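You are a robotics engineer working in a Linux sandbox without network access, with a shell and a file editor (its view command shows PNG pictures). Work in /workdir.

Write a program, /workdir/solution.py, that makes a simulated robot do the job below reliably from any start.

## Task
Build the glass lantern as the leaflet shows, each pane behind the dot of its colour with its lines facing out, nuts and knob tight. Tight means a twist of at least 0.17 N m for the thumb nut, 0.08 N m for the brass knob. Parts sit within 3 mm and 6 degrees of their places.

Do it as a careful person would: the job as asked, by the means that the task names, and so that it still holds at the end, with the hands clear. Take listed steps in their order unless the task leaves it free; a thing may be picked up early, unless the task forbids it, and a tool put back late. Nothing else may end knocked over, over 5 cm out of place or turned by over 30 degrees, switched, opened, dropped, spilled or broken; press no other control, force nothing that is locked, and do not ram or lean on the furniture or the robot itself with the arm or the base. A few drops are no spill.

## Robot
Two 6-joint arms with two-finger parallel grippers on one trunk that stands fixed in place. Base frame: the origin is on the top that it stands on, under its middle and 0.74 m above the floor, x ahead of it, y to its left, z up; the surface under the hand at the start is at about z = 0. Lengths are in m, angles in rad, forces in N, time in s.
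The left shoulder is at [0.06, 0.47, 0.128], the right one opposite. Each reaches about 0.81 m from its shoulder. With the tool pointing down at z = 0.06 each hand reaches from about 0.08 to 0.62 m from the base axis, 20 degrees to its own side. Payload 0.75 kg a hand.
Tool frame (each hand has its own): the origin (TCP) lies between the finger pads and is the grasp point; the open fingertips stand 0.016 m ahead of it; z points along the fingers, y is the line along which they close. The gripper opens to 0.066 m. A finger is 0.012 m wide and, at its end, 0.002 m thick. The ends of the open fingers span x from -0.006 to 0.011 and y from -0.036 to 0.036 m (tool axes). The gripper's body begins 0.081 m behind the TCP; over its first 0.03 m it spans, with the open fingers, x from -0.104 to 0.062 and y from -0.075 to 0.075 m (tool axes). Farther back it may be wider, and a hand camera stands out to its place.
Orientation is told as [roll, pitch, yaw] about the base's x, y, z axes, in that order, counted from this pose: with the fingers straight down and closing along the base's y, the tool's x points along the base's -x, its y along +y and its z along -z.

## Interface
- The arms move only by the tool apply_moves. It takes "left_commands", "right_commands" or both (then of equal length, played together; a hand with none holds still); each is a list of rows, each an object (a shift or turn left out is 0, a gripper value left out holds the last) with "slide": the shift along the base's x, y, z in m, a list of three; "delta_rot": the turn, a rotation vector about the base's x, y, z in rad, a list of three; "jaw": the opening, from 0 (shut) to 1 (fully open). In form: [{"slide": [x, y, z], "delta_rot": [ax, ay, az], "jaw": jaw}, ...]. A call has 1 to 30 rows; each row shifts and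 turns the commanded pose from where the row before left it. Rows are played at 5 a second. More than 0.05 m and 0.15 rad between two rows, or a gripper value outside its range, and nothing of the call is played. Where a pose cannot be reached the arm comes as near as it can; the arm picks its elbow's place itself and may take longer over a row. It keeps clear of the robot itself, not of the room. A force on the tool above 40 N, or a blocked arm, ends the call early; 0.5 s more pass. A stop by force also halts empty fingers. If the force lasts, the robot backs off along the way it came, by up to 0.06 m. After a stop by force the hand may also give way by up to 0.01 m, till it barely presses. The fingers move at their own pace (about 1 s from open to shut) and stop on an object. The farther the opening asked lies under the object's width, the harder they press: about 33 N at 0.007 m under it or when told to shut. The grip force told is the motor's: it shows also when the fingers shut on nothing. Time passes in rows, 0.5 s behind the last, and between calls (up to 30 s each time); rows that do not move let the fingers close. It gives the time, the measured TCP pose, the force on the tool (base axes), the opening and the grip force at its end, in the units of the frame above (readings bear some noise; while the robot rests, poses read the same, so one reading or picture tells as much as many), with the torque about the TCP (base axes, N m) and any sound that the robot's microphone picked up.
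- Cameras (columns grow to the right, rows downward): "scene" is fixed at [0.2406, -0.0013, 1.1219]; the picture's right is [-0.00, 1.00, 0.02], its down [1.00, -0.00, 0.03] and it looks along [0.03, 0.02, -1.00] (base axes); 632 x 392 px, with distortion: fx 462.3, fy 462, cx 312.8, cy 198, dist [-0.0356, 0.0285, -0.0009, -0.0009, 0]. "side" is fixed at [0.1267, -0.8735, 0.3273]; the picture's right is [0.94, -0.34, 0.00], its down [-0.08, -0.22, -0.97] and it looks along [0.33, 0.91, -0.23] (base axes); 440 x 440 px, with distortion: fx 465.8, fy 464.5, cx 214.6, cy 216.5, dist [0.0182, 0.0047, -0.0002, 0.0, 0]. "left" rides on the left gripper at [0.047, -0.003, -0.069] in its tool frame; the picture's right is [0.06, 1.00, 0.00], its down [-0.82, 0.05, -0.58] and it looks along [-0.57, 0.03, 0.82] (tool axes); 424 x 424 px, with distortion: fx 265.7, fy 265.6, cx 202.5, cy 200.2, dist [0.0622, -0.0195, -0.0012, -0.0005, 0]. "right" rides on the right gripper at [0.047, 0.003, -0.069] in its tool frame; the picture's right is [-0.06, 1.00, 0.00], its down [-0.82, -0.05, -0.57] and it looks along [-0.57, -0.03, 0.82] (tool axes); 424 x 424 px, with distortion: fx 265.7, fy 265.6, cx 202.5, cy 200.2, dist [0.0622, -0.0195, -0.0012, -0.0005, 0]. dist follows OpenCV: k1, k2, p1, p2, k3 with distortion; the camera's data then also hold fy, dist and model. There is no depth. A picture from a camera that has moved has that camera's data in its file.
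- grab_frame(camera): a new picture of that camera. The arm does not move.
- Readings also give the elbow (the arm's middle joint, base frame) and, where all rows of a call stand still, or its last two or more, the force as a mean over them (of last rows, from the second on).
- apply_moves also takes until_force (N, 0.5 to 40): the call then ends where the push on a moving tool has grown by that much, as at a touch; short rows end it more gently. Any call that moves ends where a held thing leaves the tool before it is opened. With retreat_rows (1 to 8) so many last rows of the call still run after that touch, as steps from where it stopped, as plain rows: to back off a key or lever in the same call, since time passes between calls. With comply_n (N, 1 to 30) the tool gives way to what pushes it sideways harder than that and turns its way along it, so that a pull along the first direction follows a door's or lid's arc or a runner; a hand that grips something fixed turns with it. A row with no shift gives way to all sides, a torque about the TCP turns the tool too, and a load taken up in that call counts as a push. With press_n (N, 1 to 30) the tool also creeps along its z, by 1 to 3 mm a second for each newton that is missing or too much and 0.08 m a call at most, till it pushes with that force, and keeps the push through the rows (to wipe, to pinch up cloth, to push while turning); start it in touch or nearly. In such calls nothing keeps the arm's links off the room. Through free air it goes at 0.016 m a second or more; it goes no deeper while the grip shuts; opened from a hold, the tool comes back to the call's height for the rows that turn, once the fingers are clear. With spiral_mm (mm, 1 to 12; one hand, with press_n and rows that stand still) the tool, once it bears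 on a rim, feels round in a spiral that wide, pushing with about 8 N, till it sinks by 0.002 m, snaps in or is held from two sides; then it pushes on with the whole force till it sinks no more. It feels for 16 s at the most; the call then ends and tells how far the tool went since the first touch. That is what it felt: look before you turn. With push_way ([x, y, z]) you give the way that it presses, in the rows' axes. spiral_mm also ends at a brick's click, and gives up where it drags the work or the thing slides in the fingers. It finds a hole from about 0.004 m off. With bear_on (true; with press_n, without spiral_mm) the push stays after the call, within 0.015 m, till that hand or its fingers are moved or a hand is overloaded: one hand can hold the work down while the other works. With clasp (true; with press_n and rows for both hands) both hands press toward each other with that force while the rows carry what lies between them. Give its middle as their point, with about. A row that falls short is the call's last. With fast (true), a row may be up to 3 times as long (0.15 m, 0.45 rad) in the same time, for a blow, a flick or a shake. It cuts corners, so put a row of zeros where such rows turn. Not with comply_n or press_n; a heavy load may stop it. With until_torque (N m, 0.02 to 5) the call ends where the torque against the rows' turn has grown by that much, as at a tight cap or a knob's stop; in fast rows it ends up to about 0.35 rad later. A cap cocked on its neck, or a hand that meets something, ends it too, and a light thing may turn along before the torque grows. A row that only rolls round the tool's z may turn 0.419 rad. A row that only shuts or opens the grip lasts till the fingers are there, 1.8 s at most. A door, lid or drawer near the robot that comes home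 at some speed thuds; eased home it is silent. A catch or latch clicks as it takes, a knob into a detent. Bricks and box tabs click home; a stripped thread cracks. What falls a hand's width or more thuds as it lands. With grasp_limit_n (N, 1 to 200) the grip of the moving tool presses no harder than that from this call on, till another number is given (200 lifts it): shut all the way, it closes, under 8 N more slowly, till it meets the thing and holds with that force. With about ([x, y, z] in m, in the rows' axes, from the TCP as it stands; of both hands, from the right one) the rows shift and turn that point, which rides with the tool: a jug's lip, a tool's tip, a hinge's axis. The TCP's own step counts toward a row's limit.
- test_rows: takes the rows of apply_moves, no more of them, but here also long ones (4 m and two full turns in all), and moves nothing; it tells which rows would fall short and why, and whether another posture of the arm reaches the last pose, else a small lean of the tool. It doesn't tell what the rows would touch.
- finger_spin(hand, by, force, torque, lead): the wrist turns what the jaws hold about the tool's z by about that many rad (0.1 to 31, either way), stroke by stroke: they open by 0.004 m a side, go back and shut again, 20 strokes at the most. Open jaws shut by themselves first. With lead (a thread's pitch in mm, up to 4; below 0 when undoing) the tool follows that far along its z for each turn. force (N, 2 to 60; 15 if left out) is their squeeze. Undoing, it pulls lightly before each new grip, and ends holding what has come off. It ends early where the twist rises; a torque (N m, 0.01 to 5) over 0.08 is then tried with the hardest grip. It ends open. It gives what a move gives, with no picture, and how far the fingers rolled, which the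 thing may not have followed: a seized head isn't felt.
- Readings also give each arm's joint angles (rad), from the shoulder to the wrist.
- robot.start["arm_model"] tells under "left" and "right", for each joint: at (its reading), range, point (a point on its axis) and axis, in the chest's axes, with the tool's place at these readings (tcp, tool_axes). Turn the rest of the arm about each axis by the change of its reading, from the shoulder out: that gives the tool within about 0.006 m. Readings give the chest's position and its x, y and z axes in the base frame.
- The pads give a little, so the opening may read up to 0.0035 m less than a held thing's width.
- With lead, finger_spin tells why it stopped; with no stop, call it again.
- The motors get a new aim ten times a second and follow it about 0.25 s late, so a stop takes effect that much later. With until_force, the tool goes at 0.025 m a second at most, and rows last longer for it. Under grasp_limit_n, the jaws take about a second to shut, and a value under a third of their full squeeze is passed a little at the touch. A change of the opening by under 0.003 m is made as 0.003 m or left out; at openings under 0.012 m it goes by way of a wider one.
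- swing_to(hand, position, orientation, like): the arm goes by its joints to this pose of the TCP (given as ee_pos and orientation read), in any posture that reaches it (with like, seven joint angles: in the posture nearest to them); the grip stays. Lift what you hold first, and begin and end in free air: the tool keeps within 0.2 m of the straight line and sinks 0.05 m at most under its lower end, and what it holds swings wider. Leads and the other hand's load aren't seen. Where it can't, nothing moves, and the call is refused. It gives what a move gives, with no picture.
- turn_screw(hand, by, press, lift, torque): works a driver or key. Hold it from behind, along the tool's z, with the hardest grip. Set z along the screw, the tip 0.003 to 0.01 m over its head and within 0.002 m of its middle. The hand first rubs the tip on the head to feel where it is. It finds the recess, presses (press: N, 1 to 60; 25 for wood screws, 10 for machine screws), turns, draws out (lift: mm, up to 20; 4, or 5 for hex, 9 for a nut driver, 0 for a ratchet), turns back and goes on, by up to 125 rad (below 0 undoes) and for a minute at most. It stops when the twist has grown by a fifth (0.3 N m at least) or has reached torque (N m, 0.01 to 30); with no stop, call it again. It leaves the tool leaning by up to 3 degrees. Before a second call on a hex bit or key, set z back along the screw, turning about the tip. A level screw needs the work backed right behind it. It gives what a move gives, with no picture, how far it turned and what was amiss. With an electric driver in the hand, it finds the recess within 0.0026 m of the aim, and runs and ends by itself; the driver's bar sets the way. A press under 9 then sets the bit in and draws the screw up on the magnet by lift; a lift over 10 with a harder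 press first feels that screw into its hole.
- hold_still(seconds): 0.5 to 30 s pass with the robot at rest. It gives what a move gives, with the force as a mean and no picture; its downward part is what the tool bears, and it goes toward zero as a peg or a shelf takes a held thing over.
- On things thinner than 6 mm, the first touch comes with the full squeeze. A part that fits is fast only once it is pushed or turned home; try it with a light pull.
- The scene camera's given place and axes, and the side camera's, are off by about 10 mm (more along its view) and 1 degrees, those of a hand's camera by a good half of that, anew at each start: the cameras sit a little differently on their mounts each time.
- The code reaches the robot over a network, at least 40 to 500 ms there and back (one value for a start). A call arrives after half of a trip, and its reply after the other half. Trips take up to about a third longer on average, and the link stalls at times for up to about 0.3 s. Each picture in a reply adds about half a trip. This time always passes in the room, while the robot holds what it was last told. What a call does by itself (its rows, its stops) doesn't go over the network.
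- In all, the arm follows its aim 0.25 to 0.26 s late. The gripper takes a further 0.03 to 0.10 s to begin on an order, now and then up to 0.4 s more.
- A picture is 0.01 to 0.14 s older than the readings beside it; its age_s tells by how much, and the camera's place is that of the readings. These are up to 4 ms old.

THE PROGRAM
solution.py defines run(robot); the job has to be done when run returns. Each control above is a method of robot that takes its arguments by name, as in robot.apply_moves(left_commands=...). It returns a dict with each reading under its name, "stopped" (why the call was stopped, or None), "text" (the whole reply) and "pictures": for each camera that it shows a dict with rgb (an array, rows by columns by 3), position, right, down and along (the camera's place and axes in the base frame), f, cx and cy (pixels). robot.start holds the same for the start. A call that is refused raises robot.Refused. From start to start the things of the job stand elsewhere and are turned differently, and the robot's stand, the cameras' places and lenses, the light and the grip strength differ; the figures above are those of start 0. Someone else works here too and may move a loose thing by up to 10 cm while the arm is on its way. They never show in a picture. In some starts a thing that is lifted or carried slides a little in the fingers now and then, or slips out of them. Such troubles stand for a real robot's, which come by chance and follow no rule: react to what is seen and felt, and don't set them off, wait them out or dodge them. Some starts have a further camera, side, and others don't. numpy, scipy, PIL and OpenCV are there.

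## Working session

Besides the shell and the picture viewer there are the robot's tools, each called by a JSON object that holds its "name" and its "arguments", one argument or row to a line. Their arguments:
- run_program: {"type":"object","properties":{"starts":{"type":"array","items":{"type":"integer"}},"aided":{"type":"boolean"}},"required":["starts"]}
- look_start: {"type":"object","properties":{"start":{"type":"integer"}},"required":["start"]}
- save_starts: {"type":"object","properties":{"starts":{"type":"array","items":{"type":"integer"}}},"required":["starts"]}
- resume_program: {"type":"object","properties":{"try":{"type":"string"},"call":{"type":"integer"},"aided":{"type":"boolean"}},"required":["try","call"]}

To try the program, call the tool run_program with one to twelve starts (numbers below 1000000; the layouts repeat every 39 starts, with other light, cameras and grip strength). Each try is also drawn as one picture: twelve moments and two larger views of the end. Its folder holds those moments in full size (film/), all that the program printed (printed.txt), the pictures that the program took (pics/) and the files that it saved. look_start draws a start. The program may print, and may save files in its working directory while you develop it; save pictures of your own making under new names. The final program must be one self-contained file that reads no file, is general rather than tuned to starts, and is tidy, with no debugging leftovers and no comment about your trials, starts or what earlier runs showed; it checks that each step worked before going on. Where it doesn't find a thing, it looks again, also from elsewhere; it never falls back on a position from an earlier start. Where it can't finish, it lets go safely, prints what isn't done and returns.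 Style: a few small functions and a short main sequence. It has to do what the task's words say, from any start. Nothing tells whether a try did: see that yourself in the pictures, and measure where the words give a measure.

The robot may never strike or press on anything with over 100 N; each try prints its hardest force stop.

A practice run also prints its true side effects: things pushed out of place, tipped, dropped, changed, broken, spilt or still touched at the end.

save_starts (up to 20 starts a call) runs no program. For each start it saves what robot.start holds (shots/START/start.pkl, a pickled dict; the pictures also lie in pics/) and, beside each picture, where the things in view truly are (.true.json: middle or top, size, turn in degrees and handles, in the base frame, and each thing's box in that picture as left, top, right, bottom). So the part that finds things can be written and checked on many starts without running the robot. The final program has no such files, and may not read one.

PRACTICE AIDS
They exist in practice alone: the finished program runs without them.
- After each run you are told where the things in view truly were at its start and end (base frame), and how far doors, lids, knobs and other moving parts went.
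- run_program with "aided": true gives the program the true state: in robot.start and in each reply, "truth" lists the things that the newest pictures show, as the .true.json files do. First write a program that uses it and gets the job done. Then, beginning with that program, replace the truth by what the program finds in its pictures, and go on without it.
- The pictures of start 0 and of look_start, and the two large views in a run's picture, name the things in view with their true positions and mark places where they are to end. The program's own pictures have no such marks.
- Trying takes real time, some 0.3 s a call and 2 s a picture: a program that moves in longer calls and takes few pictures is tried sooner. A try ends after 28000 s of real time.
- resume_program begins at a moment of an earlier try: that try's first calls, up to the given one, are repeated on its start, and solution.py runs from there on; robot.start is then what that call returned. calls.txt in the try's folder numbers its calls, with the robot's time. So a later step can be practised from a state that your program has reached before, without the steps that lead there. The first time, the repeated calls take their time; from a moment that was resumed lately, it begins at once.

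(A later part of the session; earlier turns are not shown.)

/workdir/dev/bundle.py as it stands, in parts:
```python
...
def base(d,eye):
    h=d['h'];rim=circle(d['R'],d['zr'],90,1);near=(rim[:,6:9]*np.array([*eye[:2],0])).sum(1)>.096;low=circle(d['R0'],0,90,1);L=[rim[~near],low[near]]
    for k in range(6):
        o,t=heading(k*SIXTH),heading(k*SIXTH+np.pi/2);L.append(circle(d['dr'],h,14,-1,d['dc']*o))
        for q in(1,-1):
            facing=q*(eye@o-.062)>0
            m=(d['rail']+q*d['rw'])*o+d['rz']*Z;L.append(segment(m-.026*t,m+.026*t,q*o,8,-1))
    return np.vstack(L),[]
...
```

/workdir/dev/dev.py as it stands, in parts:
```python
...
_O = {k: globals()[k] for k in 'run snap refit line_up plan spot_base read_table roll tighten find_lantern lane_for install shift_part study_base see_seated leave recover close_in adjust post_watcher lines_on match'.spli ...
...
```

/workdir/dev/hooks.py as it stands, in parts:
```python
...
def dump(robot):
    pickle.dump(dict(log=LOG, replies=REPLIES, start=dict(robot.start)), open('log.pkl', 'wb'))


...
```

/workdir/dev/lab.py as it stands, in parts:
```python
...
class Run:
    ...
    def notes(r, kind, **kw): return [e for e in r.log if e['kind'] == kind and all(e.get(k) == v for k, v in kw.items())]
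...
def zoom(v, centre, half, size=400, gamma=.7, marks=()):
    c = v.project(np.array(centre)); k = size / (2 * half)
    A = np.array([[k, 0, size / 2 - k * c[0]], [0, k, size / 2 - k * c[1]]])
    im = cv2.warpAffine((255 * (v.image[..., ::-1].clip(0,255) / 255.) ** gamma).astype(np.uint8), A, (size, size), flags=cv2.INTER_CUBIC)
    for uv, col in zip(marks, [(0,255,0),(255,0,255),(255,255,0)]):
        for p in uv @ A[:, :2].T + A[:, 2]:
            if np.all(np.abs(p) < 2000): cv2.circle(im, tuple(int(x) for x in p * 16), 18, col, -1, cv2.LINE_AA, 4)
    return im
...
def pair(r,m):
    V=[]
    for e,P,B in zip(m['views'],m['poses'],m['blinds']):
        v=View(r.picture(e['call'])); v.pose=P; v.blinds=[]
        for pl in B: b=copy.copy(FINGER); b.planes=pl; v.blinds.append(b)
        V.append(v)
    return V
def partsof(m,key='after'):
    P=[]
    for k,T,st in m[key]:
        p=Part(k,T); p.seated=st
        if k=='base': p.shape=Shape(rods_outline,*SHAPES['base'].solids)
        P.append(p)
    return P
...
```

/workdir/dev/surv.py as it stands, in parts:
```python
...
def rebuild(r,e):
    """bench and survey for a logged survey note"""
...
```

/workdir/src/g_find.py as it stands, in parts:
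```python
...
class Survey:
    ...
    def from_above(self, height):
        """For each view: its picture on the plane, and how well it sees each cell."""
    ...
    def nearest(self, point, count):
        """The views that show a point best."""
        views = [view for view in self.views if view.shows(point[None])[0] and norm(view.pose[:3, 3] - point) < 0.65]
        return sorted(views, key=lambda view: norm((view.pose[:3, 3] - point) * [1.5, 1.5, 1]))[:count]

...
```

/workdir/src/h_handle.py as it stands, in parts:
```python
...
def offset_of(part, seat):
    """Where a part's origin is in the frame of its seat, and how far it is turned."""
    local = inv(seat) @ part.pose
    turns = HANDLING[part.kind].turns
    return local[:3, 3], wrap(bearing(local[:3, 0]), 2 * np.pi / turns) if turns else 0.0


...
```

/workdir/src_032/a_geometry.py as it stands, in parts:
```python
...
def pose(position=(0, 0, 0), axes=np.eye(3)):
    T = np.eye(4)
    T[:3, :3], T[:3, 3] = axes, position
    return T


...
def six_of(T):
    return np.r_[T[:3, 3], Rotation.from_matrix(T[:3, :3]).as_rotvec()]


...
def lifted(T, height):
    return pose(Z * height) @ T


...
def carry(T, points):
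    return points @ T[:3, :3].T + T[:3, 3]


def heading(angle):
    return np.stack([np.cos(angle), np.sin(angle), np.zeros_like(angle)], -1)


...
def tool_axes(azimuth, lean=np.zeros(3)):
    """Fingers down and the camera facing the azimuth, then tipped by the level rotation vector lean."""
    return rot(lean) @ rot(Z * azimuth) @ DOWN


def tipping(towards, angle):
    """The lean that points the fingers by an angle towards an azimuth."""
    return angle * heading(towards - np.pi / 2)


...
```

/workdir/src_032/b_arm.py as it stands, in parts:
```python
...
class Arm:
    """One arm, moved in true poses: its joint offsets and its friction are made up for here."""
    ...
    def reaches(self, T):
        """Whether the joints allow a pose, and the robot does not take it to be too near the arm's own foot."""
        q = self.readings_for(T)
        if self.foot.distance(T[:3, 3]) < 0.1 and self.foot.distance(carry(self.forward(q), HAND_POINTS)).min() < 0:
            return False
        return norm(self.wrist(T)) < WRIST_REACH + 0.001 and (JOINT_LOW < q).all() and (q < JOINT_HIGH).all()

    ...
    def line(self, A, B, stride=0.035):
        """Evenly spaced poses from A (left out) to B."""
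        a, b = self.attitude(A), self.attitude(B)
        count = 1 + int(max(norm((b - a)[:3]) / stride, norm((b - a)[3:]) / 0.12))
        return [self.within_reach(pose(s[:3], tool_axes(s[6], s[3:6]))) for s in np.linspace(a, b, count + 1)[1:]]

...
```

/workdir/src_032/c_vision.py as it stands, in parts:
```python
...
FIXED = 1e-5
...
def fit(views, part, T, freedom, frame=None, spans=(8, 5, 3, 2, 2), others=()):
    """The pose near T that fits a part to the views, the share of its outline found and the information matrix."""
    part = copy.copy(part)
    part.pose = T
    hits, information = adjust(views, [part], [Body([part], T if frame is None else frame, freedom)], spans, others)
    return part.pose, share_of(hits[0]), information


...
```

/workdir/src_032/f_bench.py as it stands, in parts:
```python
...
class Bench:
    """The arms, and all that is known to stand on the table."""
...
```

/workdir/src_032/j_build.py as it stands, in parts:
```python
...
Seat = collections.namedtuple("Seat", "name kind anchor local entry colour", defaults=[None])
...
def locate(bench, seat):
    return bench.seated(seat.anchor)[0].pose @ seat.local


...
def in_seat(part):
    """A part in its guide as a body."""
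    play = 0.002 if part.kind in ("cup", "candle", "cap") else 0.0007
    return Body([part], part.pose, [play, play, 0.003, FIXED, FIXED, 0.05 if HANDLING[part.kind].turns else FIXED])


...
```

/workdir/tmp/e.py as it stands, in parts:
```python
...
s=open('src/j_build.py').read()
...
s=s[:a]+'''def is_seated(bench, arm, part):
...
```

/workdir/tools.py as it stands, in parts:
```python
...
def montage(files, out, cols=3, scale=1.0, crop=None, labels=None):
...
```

View /workdir/tmp/m1.png

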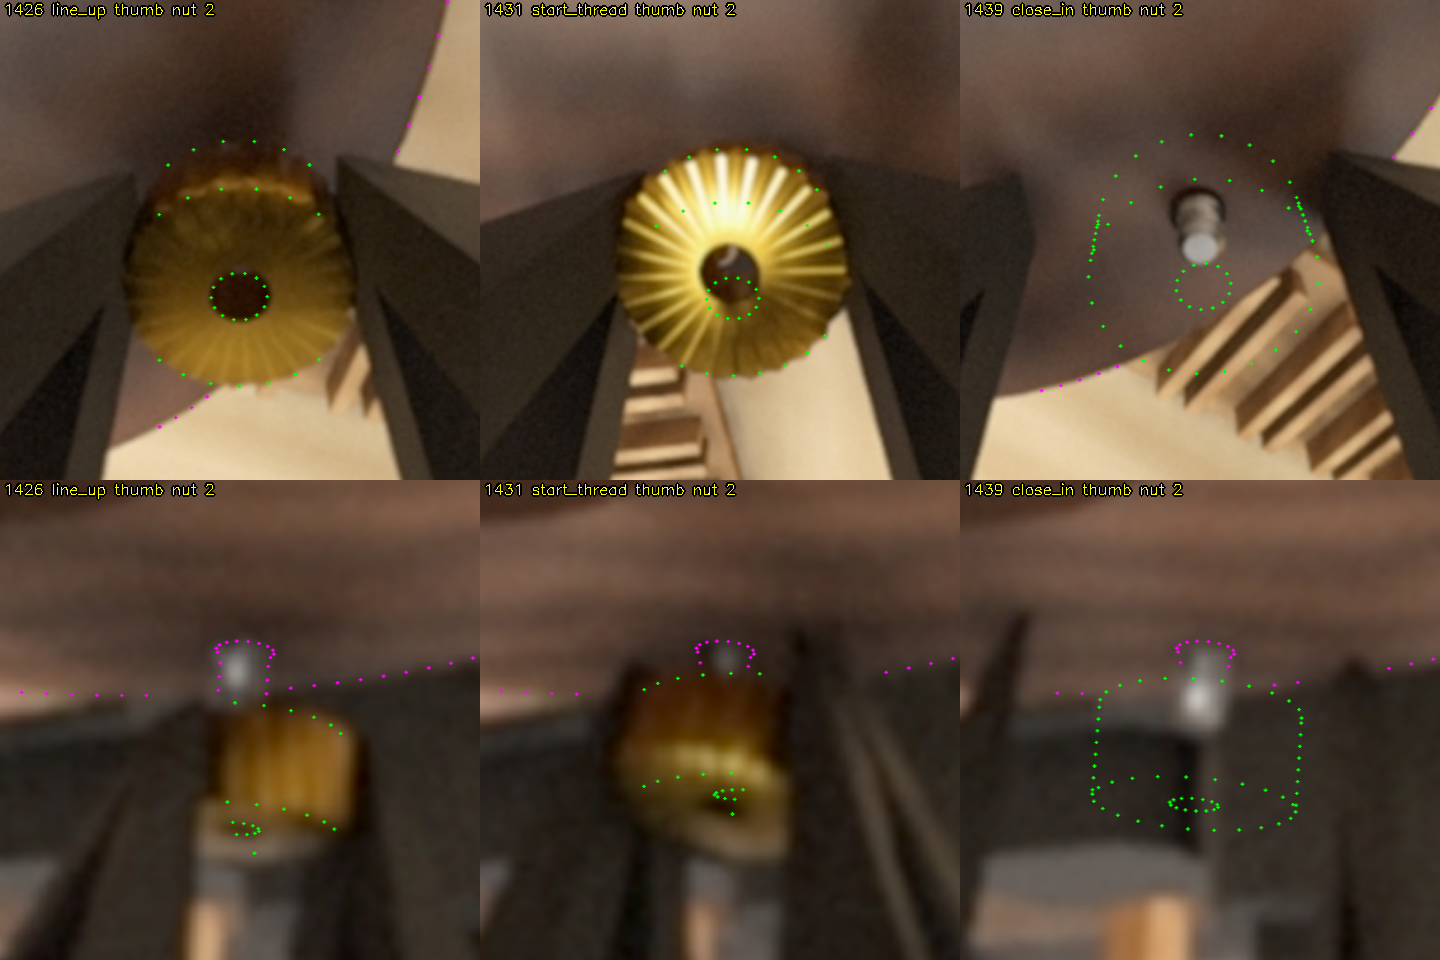

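```bash
cd /workdir; cat > tmp/a.py <<'E'
from dev.lab import *
import os
def bench_of(r,m,key='before'):
    class R: start=r.start
    b=Bench(R); b.parts=partsof(m,key); b.base=b.parts[0]; assert b.base.kind=='base'
    part=b.parts[m['index']]
    anchor='cap' if part.kind=='knob' else 'base'
    A=[p for p in partsof(m,'after') if p.kind==anchor and p.seated][0].pose
    part.seat=Seat(m['name'],part.kind,anchor,inv(A)@m['seat'],m['entry'])
    return b,part
if __name__=='__main__':
  out=[]
  for d in sorted(glob.glob('runs/03[012]_start*')):
    if not os.path.exists(d+'/log.pkl'): continue
    r=Run(os.path.basename(d)); seen={}
    for m in r.notes('match',tag='start_thread'): seen.setdefault(m['call'],[]).append(m)
    for c,ms in seen.items():
        m=ms[-1]; b,part=bench_of(r,m,'after'); V=pair(r,m)
        part.pose=lifted(locate(b,part.seat),part.seat.entry-0.0035)
        sh=s._O['match'](b,V,in_seat(part)); off=offset_of(part,locate(b,part.seat))[0]
        own=fit(V[:1],part,part.pose,[0.001]*3+[.02,.02,FIXED],spans=(3,2,2))[1]
        o=offset_of(partsof(m)[m['index']],m['seat'])[0]
        out.append((sh,'%s %d %s was %.2f h %.1f | now %.2f own %.2f'%(d[5:],c,part.kind,m['share'],o[2]*1e3,sh,own),(off*1e3).round(1)))
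  for x in sorted(out,key=lambda x:x[0])[:30]: print(x[1],x[2])
  print(len(out),np.percentile([x[2][2] for x in out if 'nut' in x[1]],[0,5,50,95,100]),np.percentile([x[2][2] for x in out if 'knob' in x[1]],[0,5,50,95,100]))
E
cp tmp/a.py dev/threads.py; ./py tmp/a.py
```

```text
032_start112 1431 nut was 0.54 h 5.9 | now 0.46 own 0.30 [ 0.5 -1.2  4.7]
030_start104 1615 knob was 0.71 h 5.3 | now 0.54 own 0.42 [-1.   0.3  6.1]
030_start111 1095 nut was 0.58 h 5.9 | now 0.57 own 0.80 [ 0.5 -1.   5.4]
032_start113 1696 knob was 0.71 h 4.8 | now 0.58 own 0.59 [-0.4  0.1  4.7]
030_start111 1756 knob was 0.64 h 5.7 | now 0.61 own 0.73 [-0.1  0.1  5.6]
032_start114 1290 nut was 0.76 h 8.9 | now 0.61 own 0.76 [ 0.2 -0.2  5.4]
032_start112 1209 nut was 0.72 h 5.7 | now 0.61 own 0.64 [-0.1  0.5  5. ]
030_start111 1288 nut was 0.65 h 5.7 | now 0.62 own 0.80 [-0.8 -0.2  5.1]
030_start99 825 nut was 0.74 h 5.5 | now 0.63 own 0.85 [-0.2 -0.8  6.2]
030_start108 1103 nut was 0.51 h -0.3 | now 0.64 own 0.67 [-0.3 -0.3  6.8]
030_start110 810 nut was 0.66 h 5.1 | now 0.64 own 0.60 [ 0.2 -0.5  5.2]
030_start101 1159 nut was 0.64 h 2.3 | now 0.65 own 0.78 [0.3 0.6 5.6]
032_start113 1454 nut was 0.71 h 5.4 | now 0.65 own 0.78 [ 1.4 -0.1  5.2]
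032_start144 1402 knob was 0.64 h 5.2 | now 0.65 own 0.72 [0.1 0.1 4.9]
032_start114 878 nut was 0.78 h 6.0 | now 0.65 own 0.74 [ 0.2 -0.4  6.5]
030_start104 1200 nut was 0.71 h 5.1 | now 0.66 own 0.60 [1.6 0.1 5.2]
032_start118 1116 nut was 0.55 h -1.3 | now 0.67 own 0.63 [ 0.6 -0.2  5.1]
032_start112 1714 nut was 0.51 h -0.8 | now 0.68 own 0.65 [-0.9  0.2  5.8]
032_start144 1210 nut was 0.76 h 4.7 | now 0.70 own 0.84 [0.2 0.7 5.1]
030_start111 1514 nut was 0.68 h 4.6 | now 0.70 own 0.81 [-0.7  0.7  4.6]
032_start117 1016 nut was 0.87 h 5.1 | now 0.71 own 0.80 [0.3 0.9 5.1]
030_start101 1439 knob was 0.80 h 5.0 | now 0.71 own 0.86 [0.1 0.2 5.6]
030_start104 1414 nut was 0.68 h 4.9 | now 0.71 own 0.85 [ 0.2 -0.2  5.3]
032_start120 1539 knob was 0.83 h 4.9 | now 0.72 own 0.75 [-0.   0.1  5.1]
032_start119 888 nut was 0.74 h 5.3 | now 0.72 own 0.73 [0.1 0.2 6. ]
030_start101 781 nut was 0.73 h 3.7 | now 0.72 own 0.63 [-0.1 -0.1  6.3]
032_start114 1303 nut was 0.73 h 6.4 | now 0.73 own 0.87 [0.1 0.  5.1]
032_start120 1040 nut was 0.75 h 5.6 | now 0.73 own 0.79 [0.8 0.  5.6]
030_start104 980 nut was 0.63 h 5.5 | now 0.73 own 0.74 [ 0.3 -0.6  6.3]
032_start119 1600 knob was 0.76 h 5.1 | now 0.74 own 0.75 [0.1 0.1 5.2]
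55 [4.6  4.71 5.3  6.3  6.8 ] [4.7   4.81  5.2   5.825 6.1  ]
```

```bash
cd /workdir; cat > tmp/a.py <<'E'
from dev.surv import *
r=Run('032_start112')
E=r.notes('survey'); print([e['call'] for e in E])
def mosaic(S,h):
    tot=0;W=1e-4
    for v,im,w in S.from_above(h): w=w**3; tot=tot+im*w[...,None]; W=W+w
    return (255*((tot/W[...,None]).clip(0,255)/255)**.8)[::-1,::-1,::-1].astype(np.uint8)
e=[e for e in E if e['call']>1440][0]
b,S=rebuild(r,e); im=mosaic(S,.012); cv2.imwrite('tmp/m1.png',cv2.resize(im,None,fx=2.6,fy=2.6,interpolation=cv2.INTER_CUBIC))
print([(k,(T[:3,3]*1e3).round()) for k,T,c in e['found']])
E
./py tmp/a.py
```

```text
[103, 287, 359, 431, 1517, 1592, 1666, 1979, 2054, 2128, 2202, 2277]
[('cap', array([ 392., -203.,    1.])), ('nut', array([238., 402.,  13.])), ('knob', array([ 585., -217.,    3.])), ('nut', array([ 358., -466.,   22.]))]
```

View /workdir/tmp/m1.png

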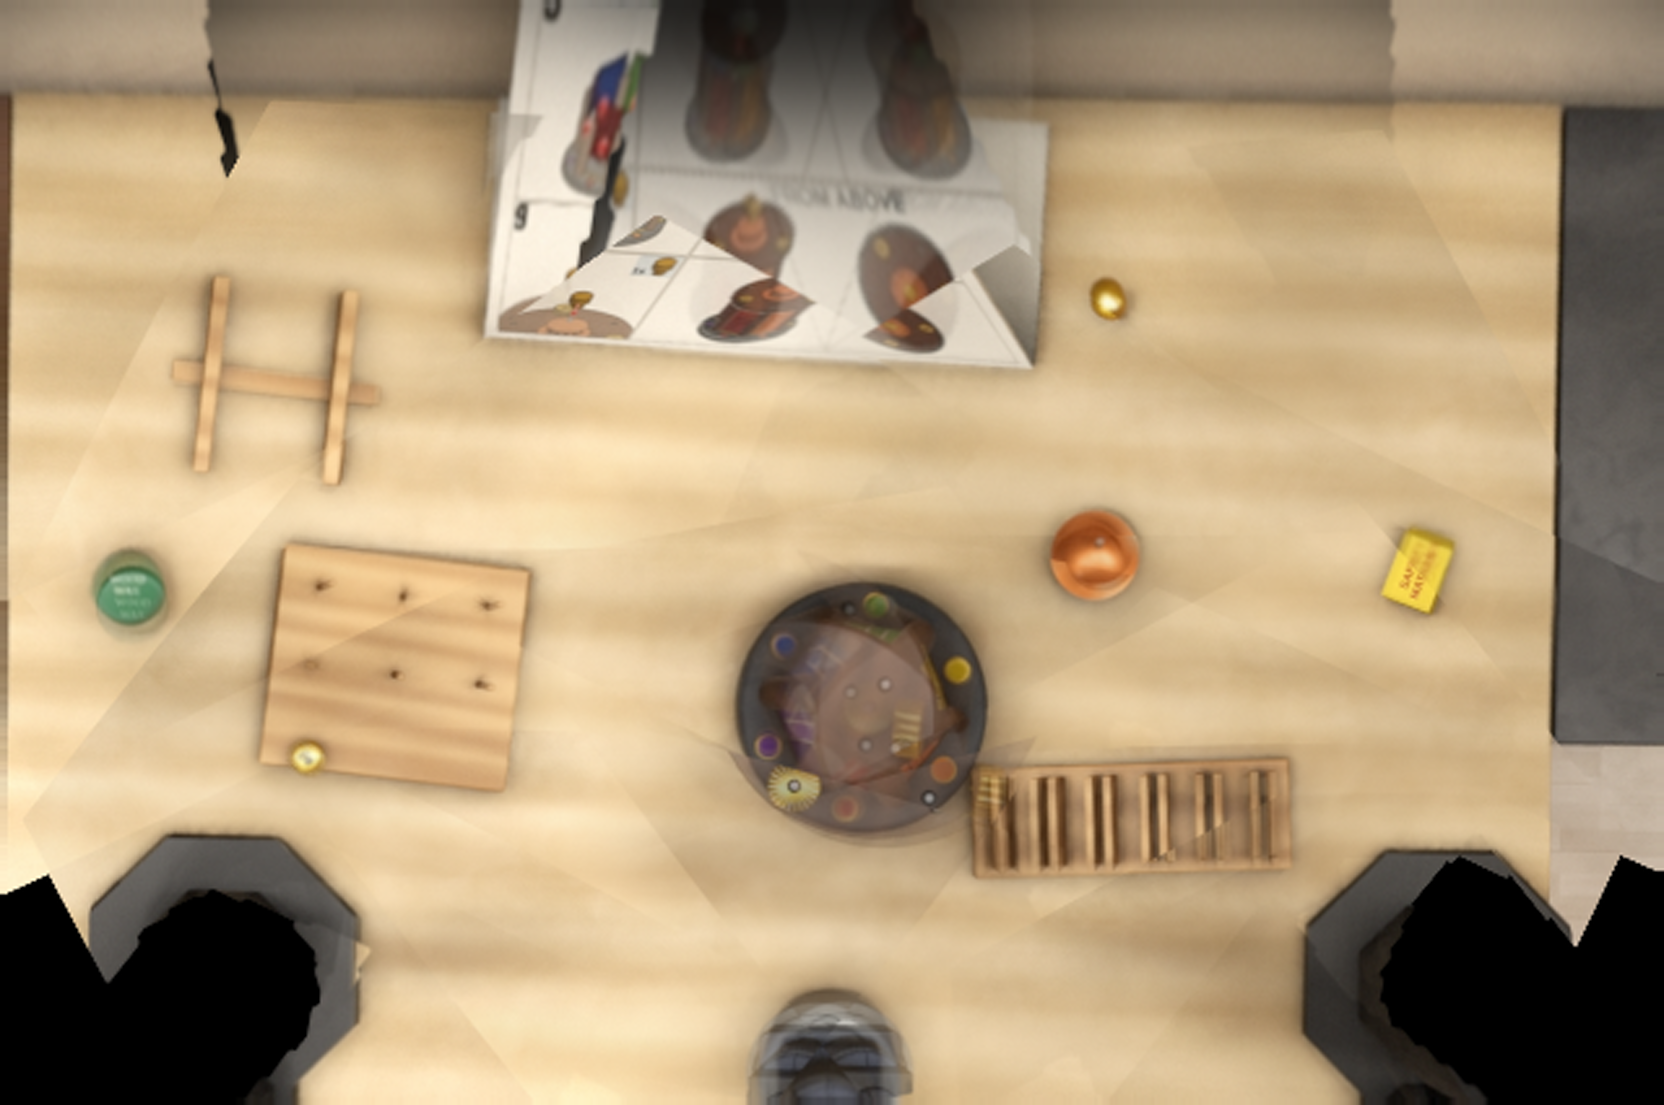

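```bash
cd /workdir; cat > tmp/a.py <<'E'
from dev.surv import *
r=Run('032_start112')
E=r.notes('survey')
ims=[];labs=[]
for e in [e for e in E if e['call']>1440][:4:3]:
    b,S=rebuild(r,e); c=carry(b.base.pose,.14*Z)
    for v in S.nearest(c,3): ims.append(zoom(v,c,150,420)); labs.append(str(e['call']))
montage(ims,'tmp/m1.png',3,labels=labs)
E
./py tmp/a.py
```

```text
(no output)
```

View /workdir/tmp/m1.png

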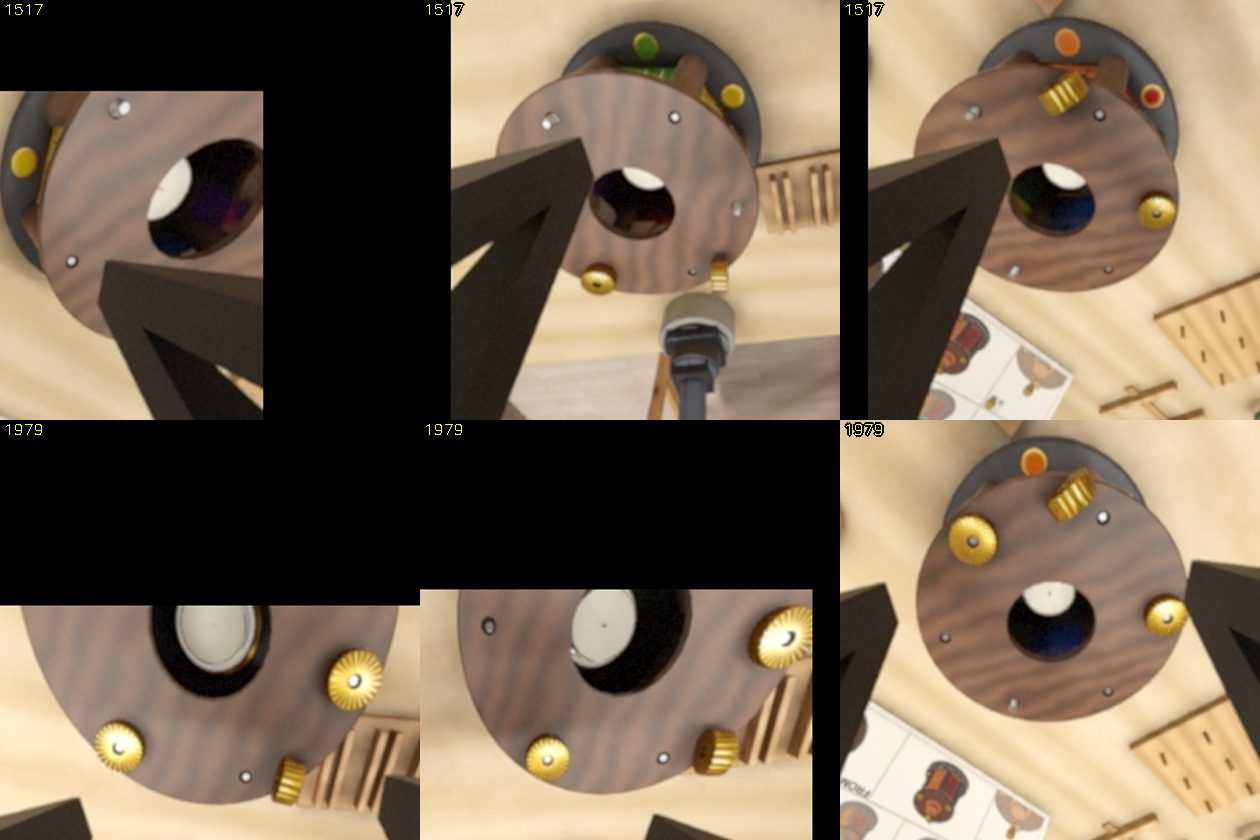

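```bash
cd /workdir; ls dev; cat build.sh; grep -l test_rows dev/* | head; cat src/a_geometry.py | sed -n 15,141p
```

```text
bundle.py
cal1.py
cal2.py
cal3.py
cal4.py
common.py
dev.py
dims.py
dry.py
e1.py
e2.py
e3.py
e4.py
e5.py
fric.py
fric2.py
hooks.py
lab.py
lag.py
lanes.py
lib0.py
minisim.py
mk.py
q1.py
q2.py
q3.py
q4.py
q5.py
stiff.py
surv.py
t1.py
threads.py
top.py
trace.py
vis0.py
x1.py
x2.py
x3.py
x4.py
x5.py
x6.py
x_reach.py
xlib.py
y1.py
y1lib.py
y2.py
y3.py
y4.py
#!/bin/bash
# usage: build.sh [dev files...]   (no argument: the final program)
cd /workdir; cat src/*.py "$@" > solution.py; python3 -m py_compile solution.py && wc -l solution.py
dev/x_reach.py
from scipy.spatial import ConvexHull
from scipy.spatial.transform import Rotation

X, Y, Z = np.eye(3)
DOWN = np.diag([-1.0, 1.0, -1.0])
SIXTH = np.pi / 3


class Trouble(Exception):
    """A step did not work out."""


# ---------------------------------------------------------------- geometry

def rot(vector):
    return cv2.Rodrigues(np.array(vector, float))[0]


def pose(position=(0, 0, 0), axes=np.eye(3)):
    T = np.eye(4)
    T[:3, :3], T[:3, 3] = axes, position
    return T


def motion(six):
    return pose(six[:3], rot(six[3:]))


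def six_of(T):
    return np.r_[T[:3, 3], Rotation.from_matrix(T[:3, :3]).as_rotvec()]


def upright(position, yaw=0.0):
    return pose(position, rot(Z * yaw))


def lifted(T, height):
    return pose(Z * height) @ T


def turned_about(T, pivot, vector):
    return pose(pivot, rot(vector)) @ pose(-pivot) @ T


def carry(T, points):
    return points @ T[:3, :3].T + T[:3, 3]


def heading(angle):
    return np.stack([np.cos(angle), np.sin(angle), np.zeros_like(angle)], -1)


def bearing(vector):
    return np.arctan2(vector[1], vector[0])


def wrap(angle, period=2 * np.pi):
    return (angle + period / 2) % period - period / 2


def apart(A, B):
    """Level distance between the origins of two poses."""
    return norm(A[:2, 3] - B[:2, 3])


def tool_axes(azimuth, lean=np.zeros(3)):
    """Fingers down and the camera facing the azimuth, then tipped by the level rotation vector lean."""
    return rot(lean) @ rot(Z * azimuth) @ DOWN


def tipping(towards, angle):
    """The lean that points the fingers by an angle towards an azimuth."""
    return angle * heading(towards - np.pi / 2)


def lean_of(T):
    axis = np.cross(-Z, T[:3, 2])
    return axis * np.arctan2(norm(axis), -T[2, 2]) / max(norm(axis), 1e-12)


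class Solid:
    """A convex body, kept as its bounding planes and as points along its edges."""

    def __init__(self, corners):
        corners = np.array(corners, float)
        hull = ConvexHull(corners)
        self.planes = hull.equations[np.unique(hull.equations.round(6), axis=0, return_index=True)[1]]
        touches = np.abs(corners @ self.planes[:, :3].T + self.planes[:, 3]) < 1e-6
        points = np.vstack([np.linspace(corners[i], corners[j], 2 + int(norm(corners[i] - corners[j]) / 0.01))
                            for i, j in itertools.combinations(hull.vertices, 2)
                            if (touches[i] & touches[j]).sum() > 1])
        self.points = points[np.unique((points / 0.006).round(), axis=0, return_index=True)[1]]
        self.middle = corners.mean(0)
        self.radius = norm(corners - self.middle, axis=1).max()

    def at(self, T):
        moved = copy.copy(self)
        moved.planes, moved.points, moved.middle = self.planes @ inv(T), carry(T, self.points), carry(T, self.middle)
        return moved

    def distance(self, points):
        return (points @ self.planes[:, :3].T + self.planes[:, 3]).max(-1)

    def hides(self, points, eye, margin):
        """Which of the points lie behind the body, grown by the margin, as seen from the eye."""
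        outside = points @ self.planes[:, :3].T + self.planes[:, 3] - margin
        rate = (eye - points) @ self.planes[:, :3].T
        crossing = -outside / np.where(rate == 0, 1e-12, rate)
        return np.where(rate < 0, crossing, 0).max(1).clip(0) < np.where(rate < 0, 1, crossing).min(1).clip(None, 1)


def box(xs, ys, zs):
    return Solid(list(itertools.product(xs, ys, zs)))


def lathe(profile, at=np.zeros(3), sides=12):
    """A convex body of revolution from (radius, height) pairs."""
    around = heading(np.arange(sides) * 2 * np.pi / sides)
    return Solid(np.vstack([at + r * around + z * Z for r, z in profile]))


def gap(bodies, obstacles, enough=0.03):
    """The least distance between two lists of solids, as far as it is less than enough."""
    for a, b in itertools.product(bodies, obstacles):
        if b.distance(a.middle) - a.radius < enough and a.distance(b.middle) - b.radius < enough:
            enough = min(enough, a.distance(b.points).min(), b.distance(a.points).min())
    return enough
```

```bash
cd /workdir; cat > dev/p1.py <<'E'

def run(robot):
    import pickle, re
    arm = Arm(robot, "left"); out = []
    for z, yaw, lean, b, jaw in itertools.product((0.02, 0.07, 0.15), np.arange(8) * np.pi / 4, (0, 0.5), (0.5, 1.2), (0.7,)):
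        T = pose(0.2 * heading(b) + z * Z, tool_axes(b + yaw, tipping(b + np.pi, lean)))
        if not arm.reaches(T): continue
        path = [arm.reading] + arm.line(arm.reading, lifted(T, 0.1), 0.2)[2::3][:6] + [lifted(T, 0.1), T]
        rows = [{"slide": list((B - A)[:3, 3]), "delta_rot": list(six_of(B @ inv(A))[3:]), "jaw": jaw} for A, B in zip(path, path[1:])]
        n = len(rows)
        rows += [{"slide": list(-0.008 * heading(b))} for _ in range(30 - n)]
        try: r = robot.test_rows(left_commands=rows)
        except robot.Refused as e: print('refused', e); continue
        out.append((z, yaw, lean, b, n, T, r['text']))
        if len(out) < 3: print(n, r['text'][:700])
    pickle.dump(out, open('probe.pkl', 'wb'))
    print(len(out))
E
./build.sh dev/p1.py
```

```text
2044 solution.py
```

{"name": "run_program", "arguments": {
  "starts": [0],
  "aided": true
}}

```text
start 0: the program ran to its end; ended at 35 s after 95 calls; force stops 0; side effects: none; picture: runs/033_start0/film.png
truly, at the start (base frame, m): slate lantern base middle [0.256, -0.02, 0.072], turned 170.0 degrees; grooved post middle [0.31, 0.352, 0.067], turned 8.0 degrees; grooved post middle [0.319, 0.288, 0.067], turned 8.0 degrees; grooved post middle [0.328, 0.224, 0.067], turned 8.0 degrees; grooved post middle [0.369, 0.361, 0.067], turned 8.0 degrees; grooved post middle [0.378, 0.297, 0.067], turned 8.0 degrees; grooved post middle [0.388, 0.232, 0.067], turned 8.0 degrees; red pane middle [0.263, -0.309, 0.062], turned -167.0 degrees; orange pane middle [0.235, -0.192, 0.062], turned -167.0 degrees; yellow pane middle [0.281, -0.386, 0.062], turned -167.0 degrees; green pane middle [0.244, -0.231, 0.062], turned -167.0 degrees; blue pane middle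 [0.272, -0.348, 0.062], turned -167.0 degrees; purple pane middle [0.254, -0.27, 0.062], turned -167.0 degrees; glass candle cup middle [0.416, -0.177, 0.016], turned -16.0 degrees; votive candle middle [0.399, -0.393, 0.025], turned 49.0 degrees; top ring middle [0.558, 0.368, 0.02], turned -112.0 degrees
truly, at the end (base frame, m): slate lantern base middle [0.256, -0.02, 0.072], turned 170.0 degrees; grooved post middle [0.31, 0.352, 0.067], turned 8.0 degrees; grooved post middle [0.319, 0.288, 0.067], turned 8.0 degrees; grooved post middle [0.328, 0.224, 0.067], turned 8.0 degrees; grooved post middle [0.369, 0.361, 0.067], turned 8.0 degrees; grooved post middle [0.378, 0.297, 0.067], turned 8.0 degrees; grooved post middle [0.388, 0.232, 0.067], turned 8.0 degrees; red pane middle [0.263, -0.309, 0.062], turned -167.0 degrees; orange pane middle [0.235, -0.192, 0.062], turned -167.0 degrees; yellow pane middle [0.281, -0.386, 0.062], turned -167.0 degrees; green pane middle [0.244, -0.231, 0.062], turned -167.0 degrees; blue pane middle [0.272, -0.348, 0.062], turned -167.0 degrees; purple pane middle [0.254, -0.27, 0.062], turned -167.0 degrees; glass candle cup middle [0.416, -0.177, 0.016], turned -16.0 degrees; votive candle middle [0.399, -0.393, 0.025], turned 49.0 degrees; top ring middle [0.558, 0.368, 0.02], turned -112.0 degrees
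3 left hand would fall short: row 19, 20, 21, 22, 23, 24, 25, 26, 27, 28, 29, 30 (row 19: the arm would meet the robot's body; short by 0.01 m and 0.0 rad; no clear posture reaches the last pose from here)
5 left hand would fall short: row 21, 22, 23, 24, 25, 26, 27, 28, 29, 30 (row 21: the arm would meet the robot's body; short by 0.01 m and 0.0 rad; no clear posture reaches the last pose from here)
95
```

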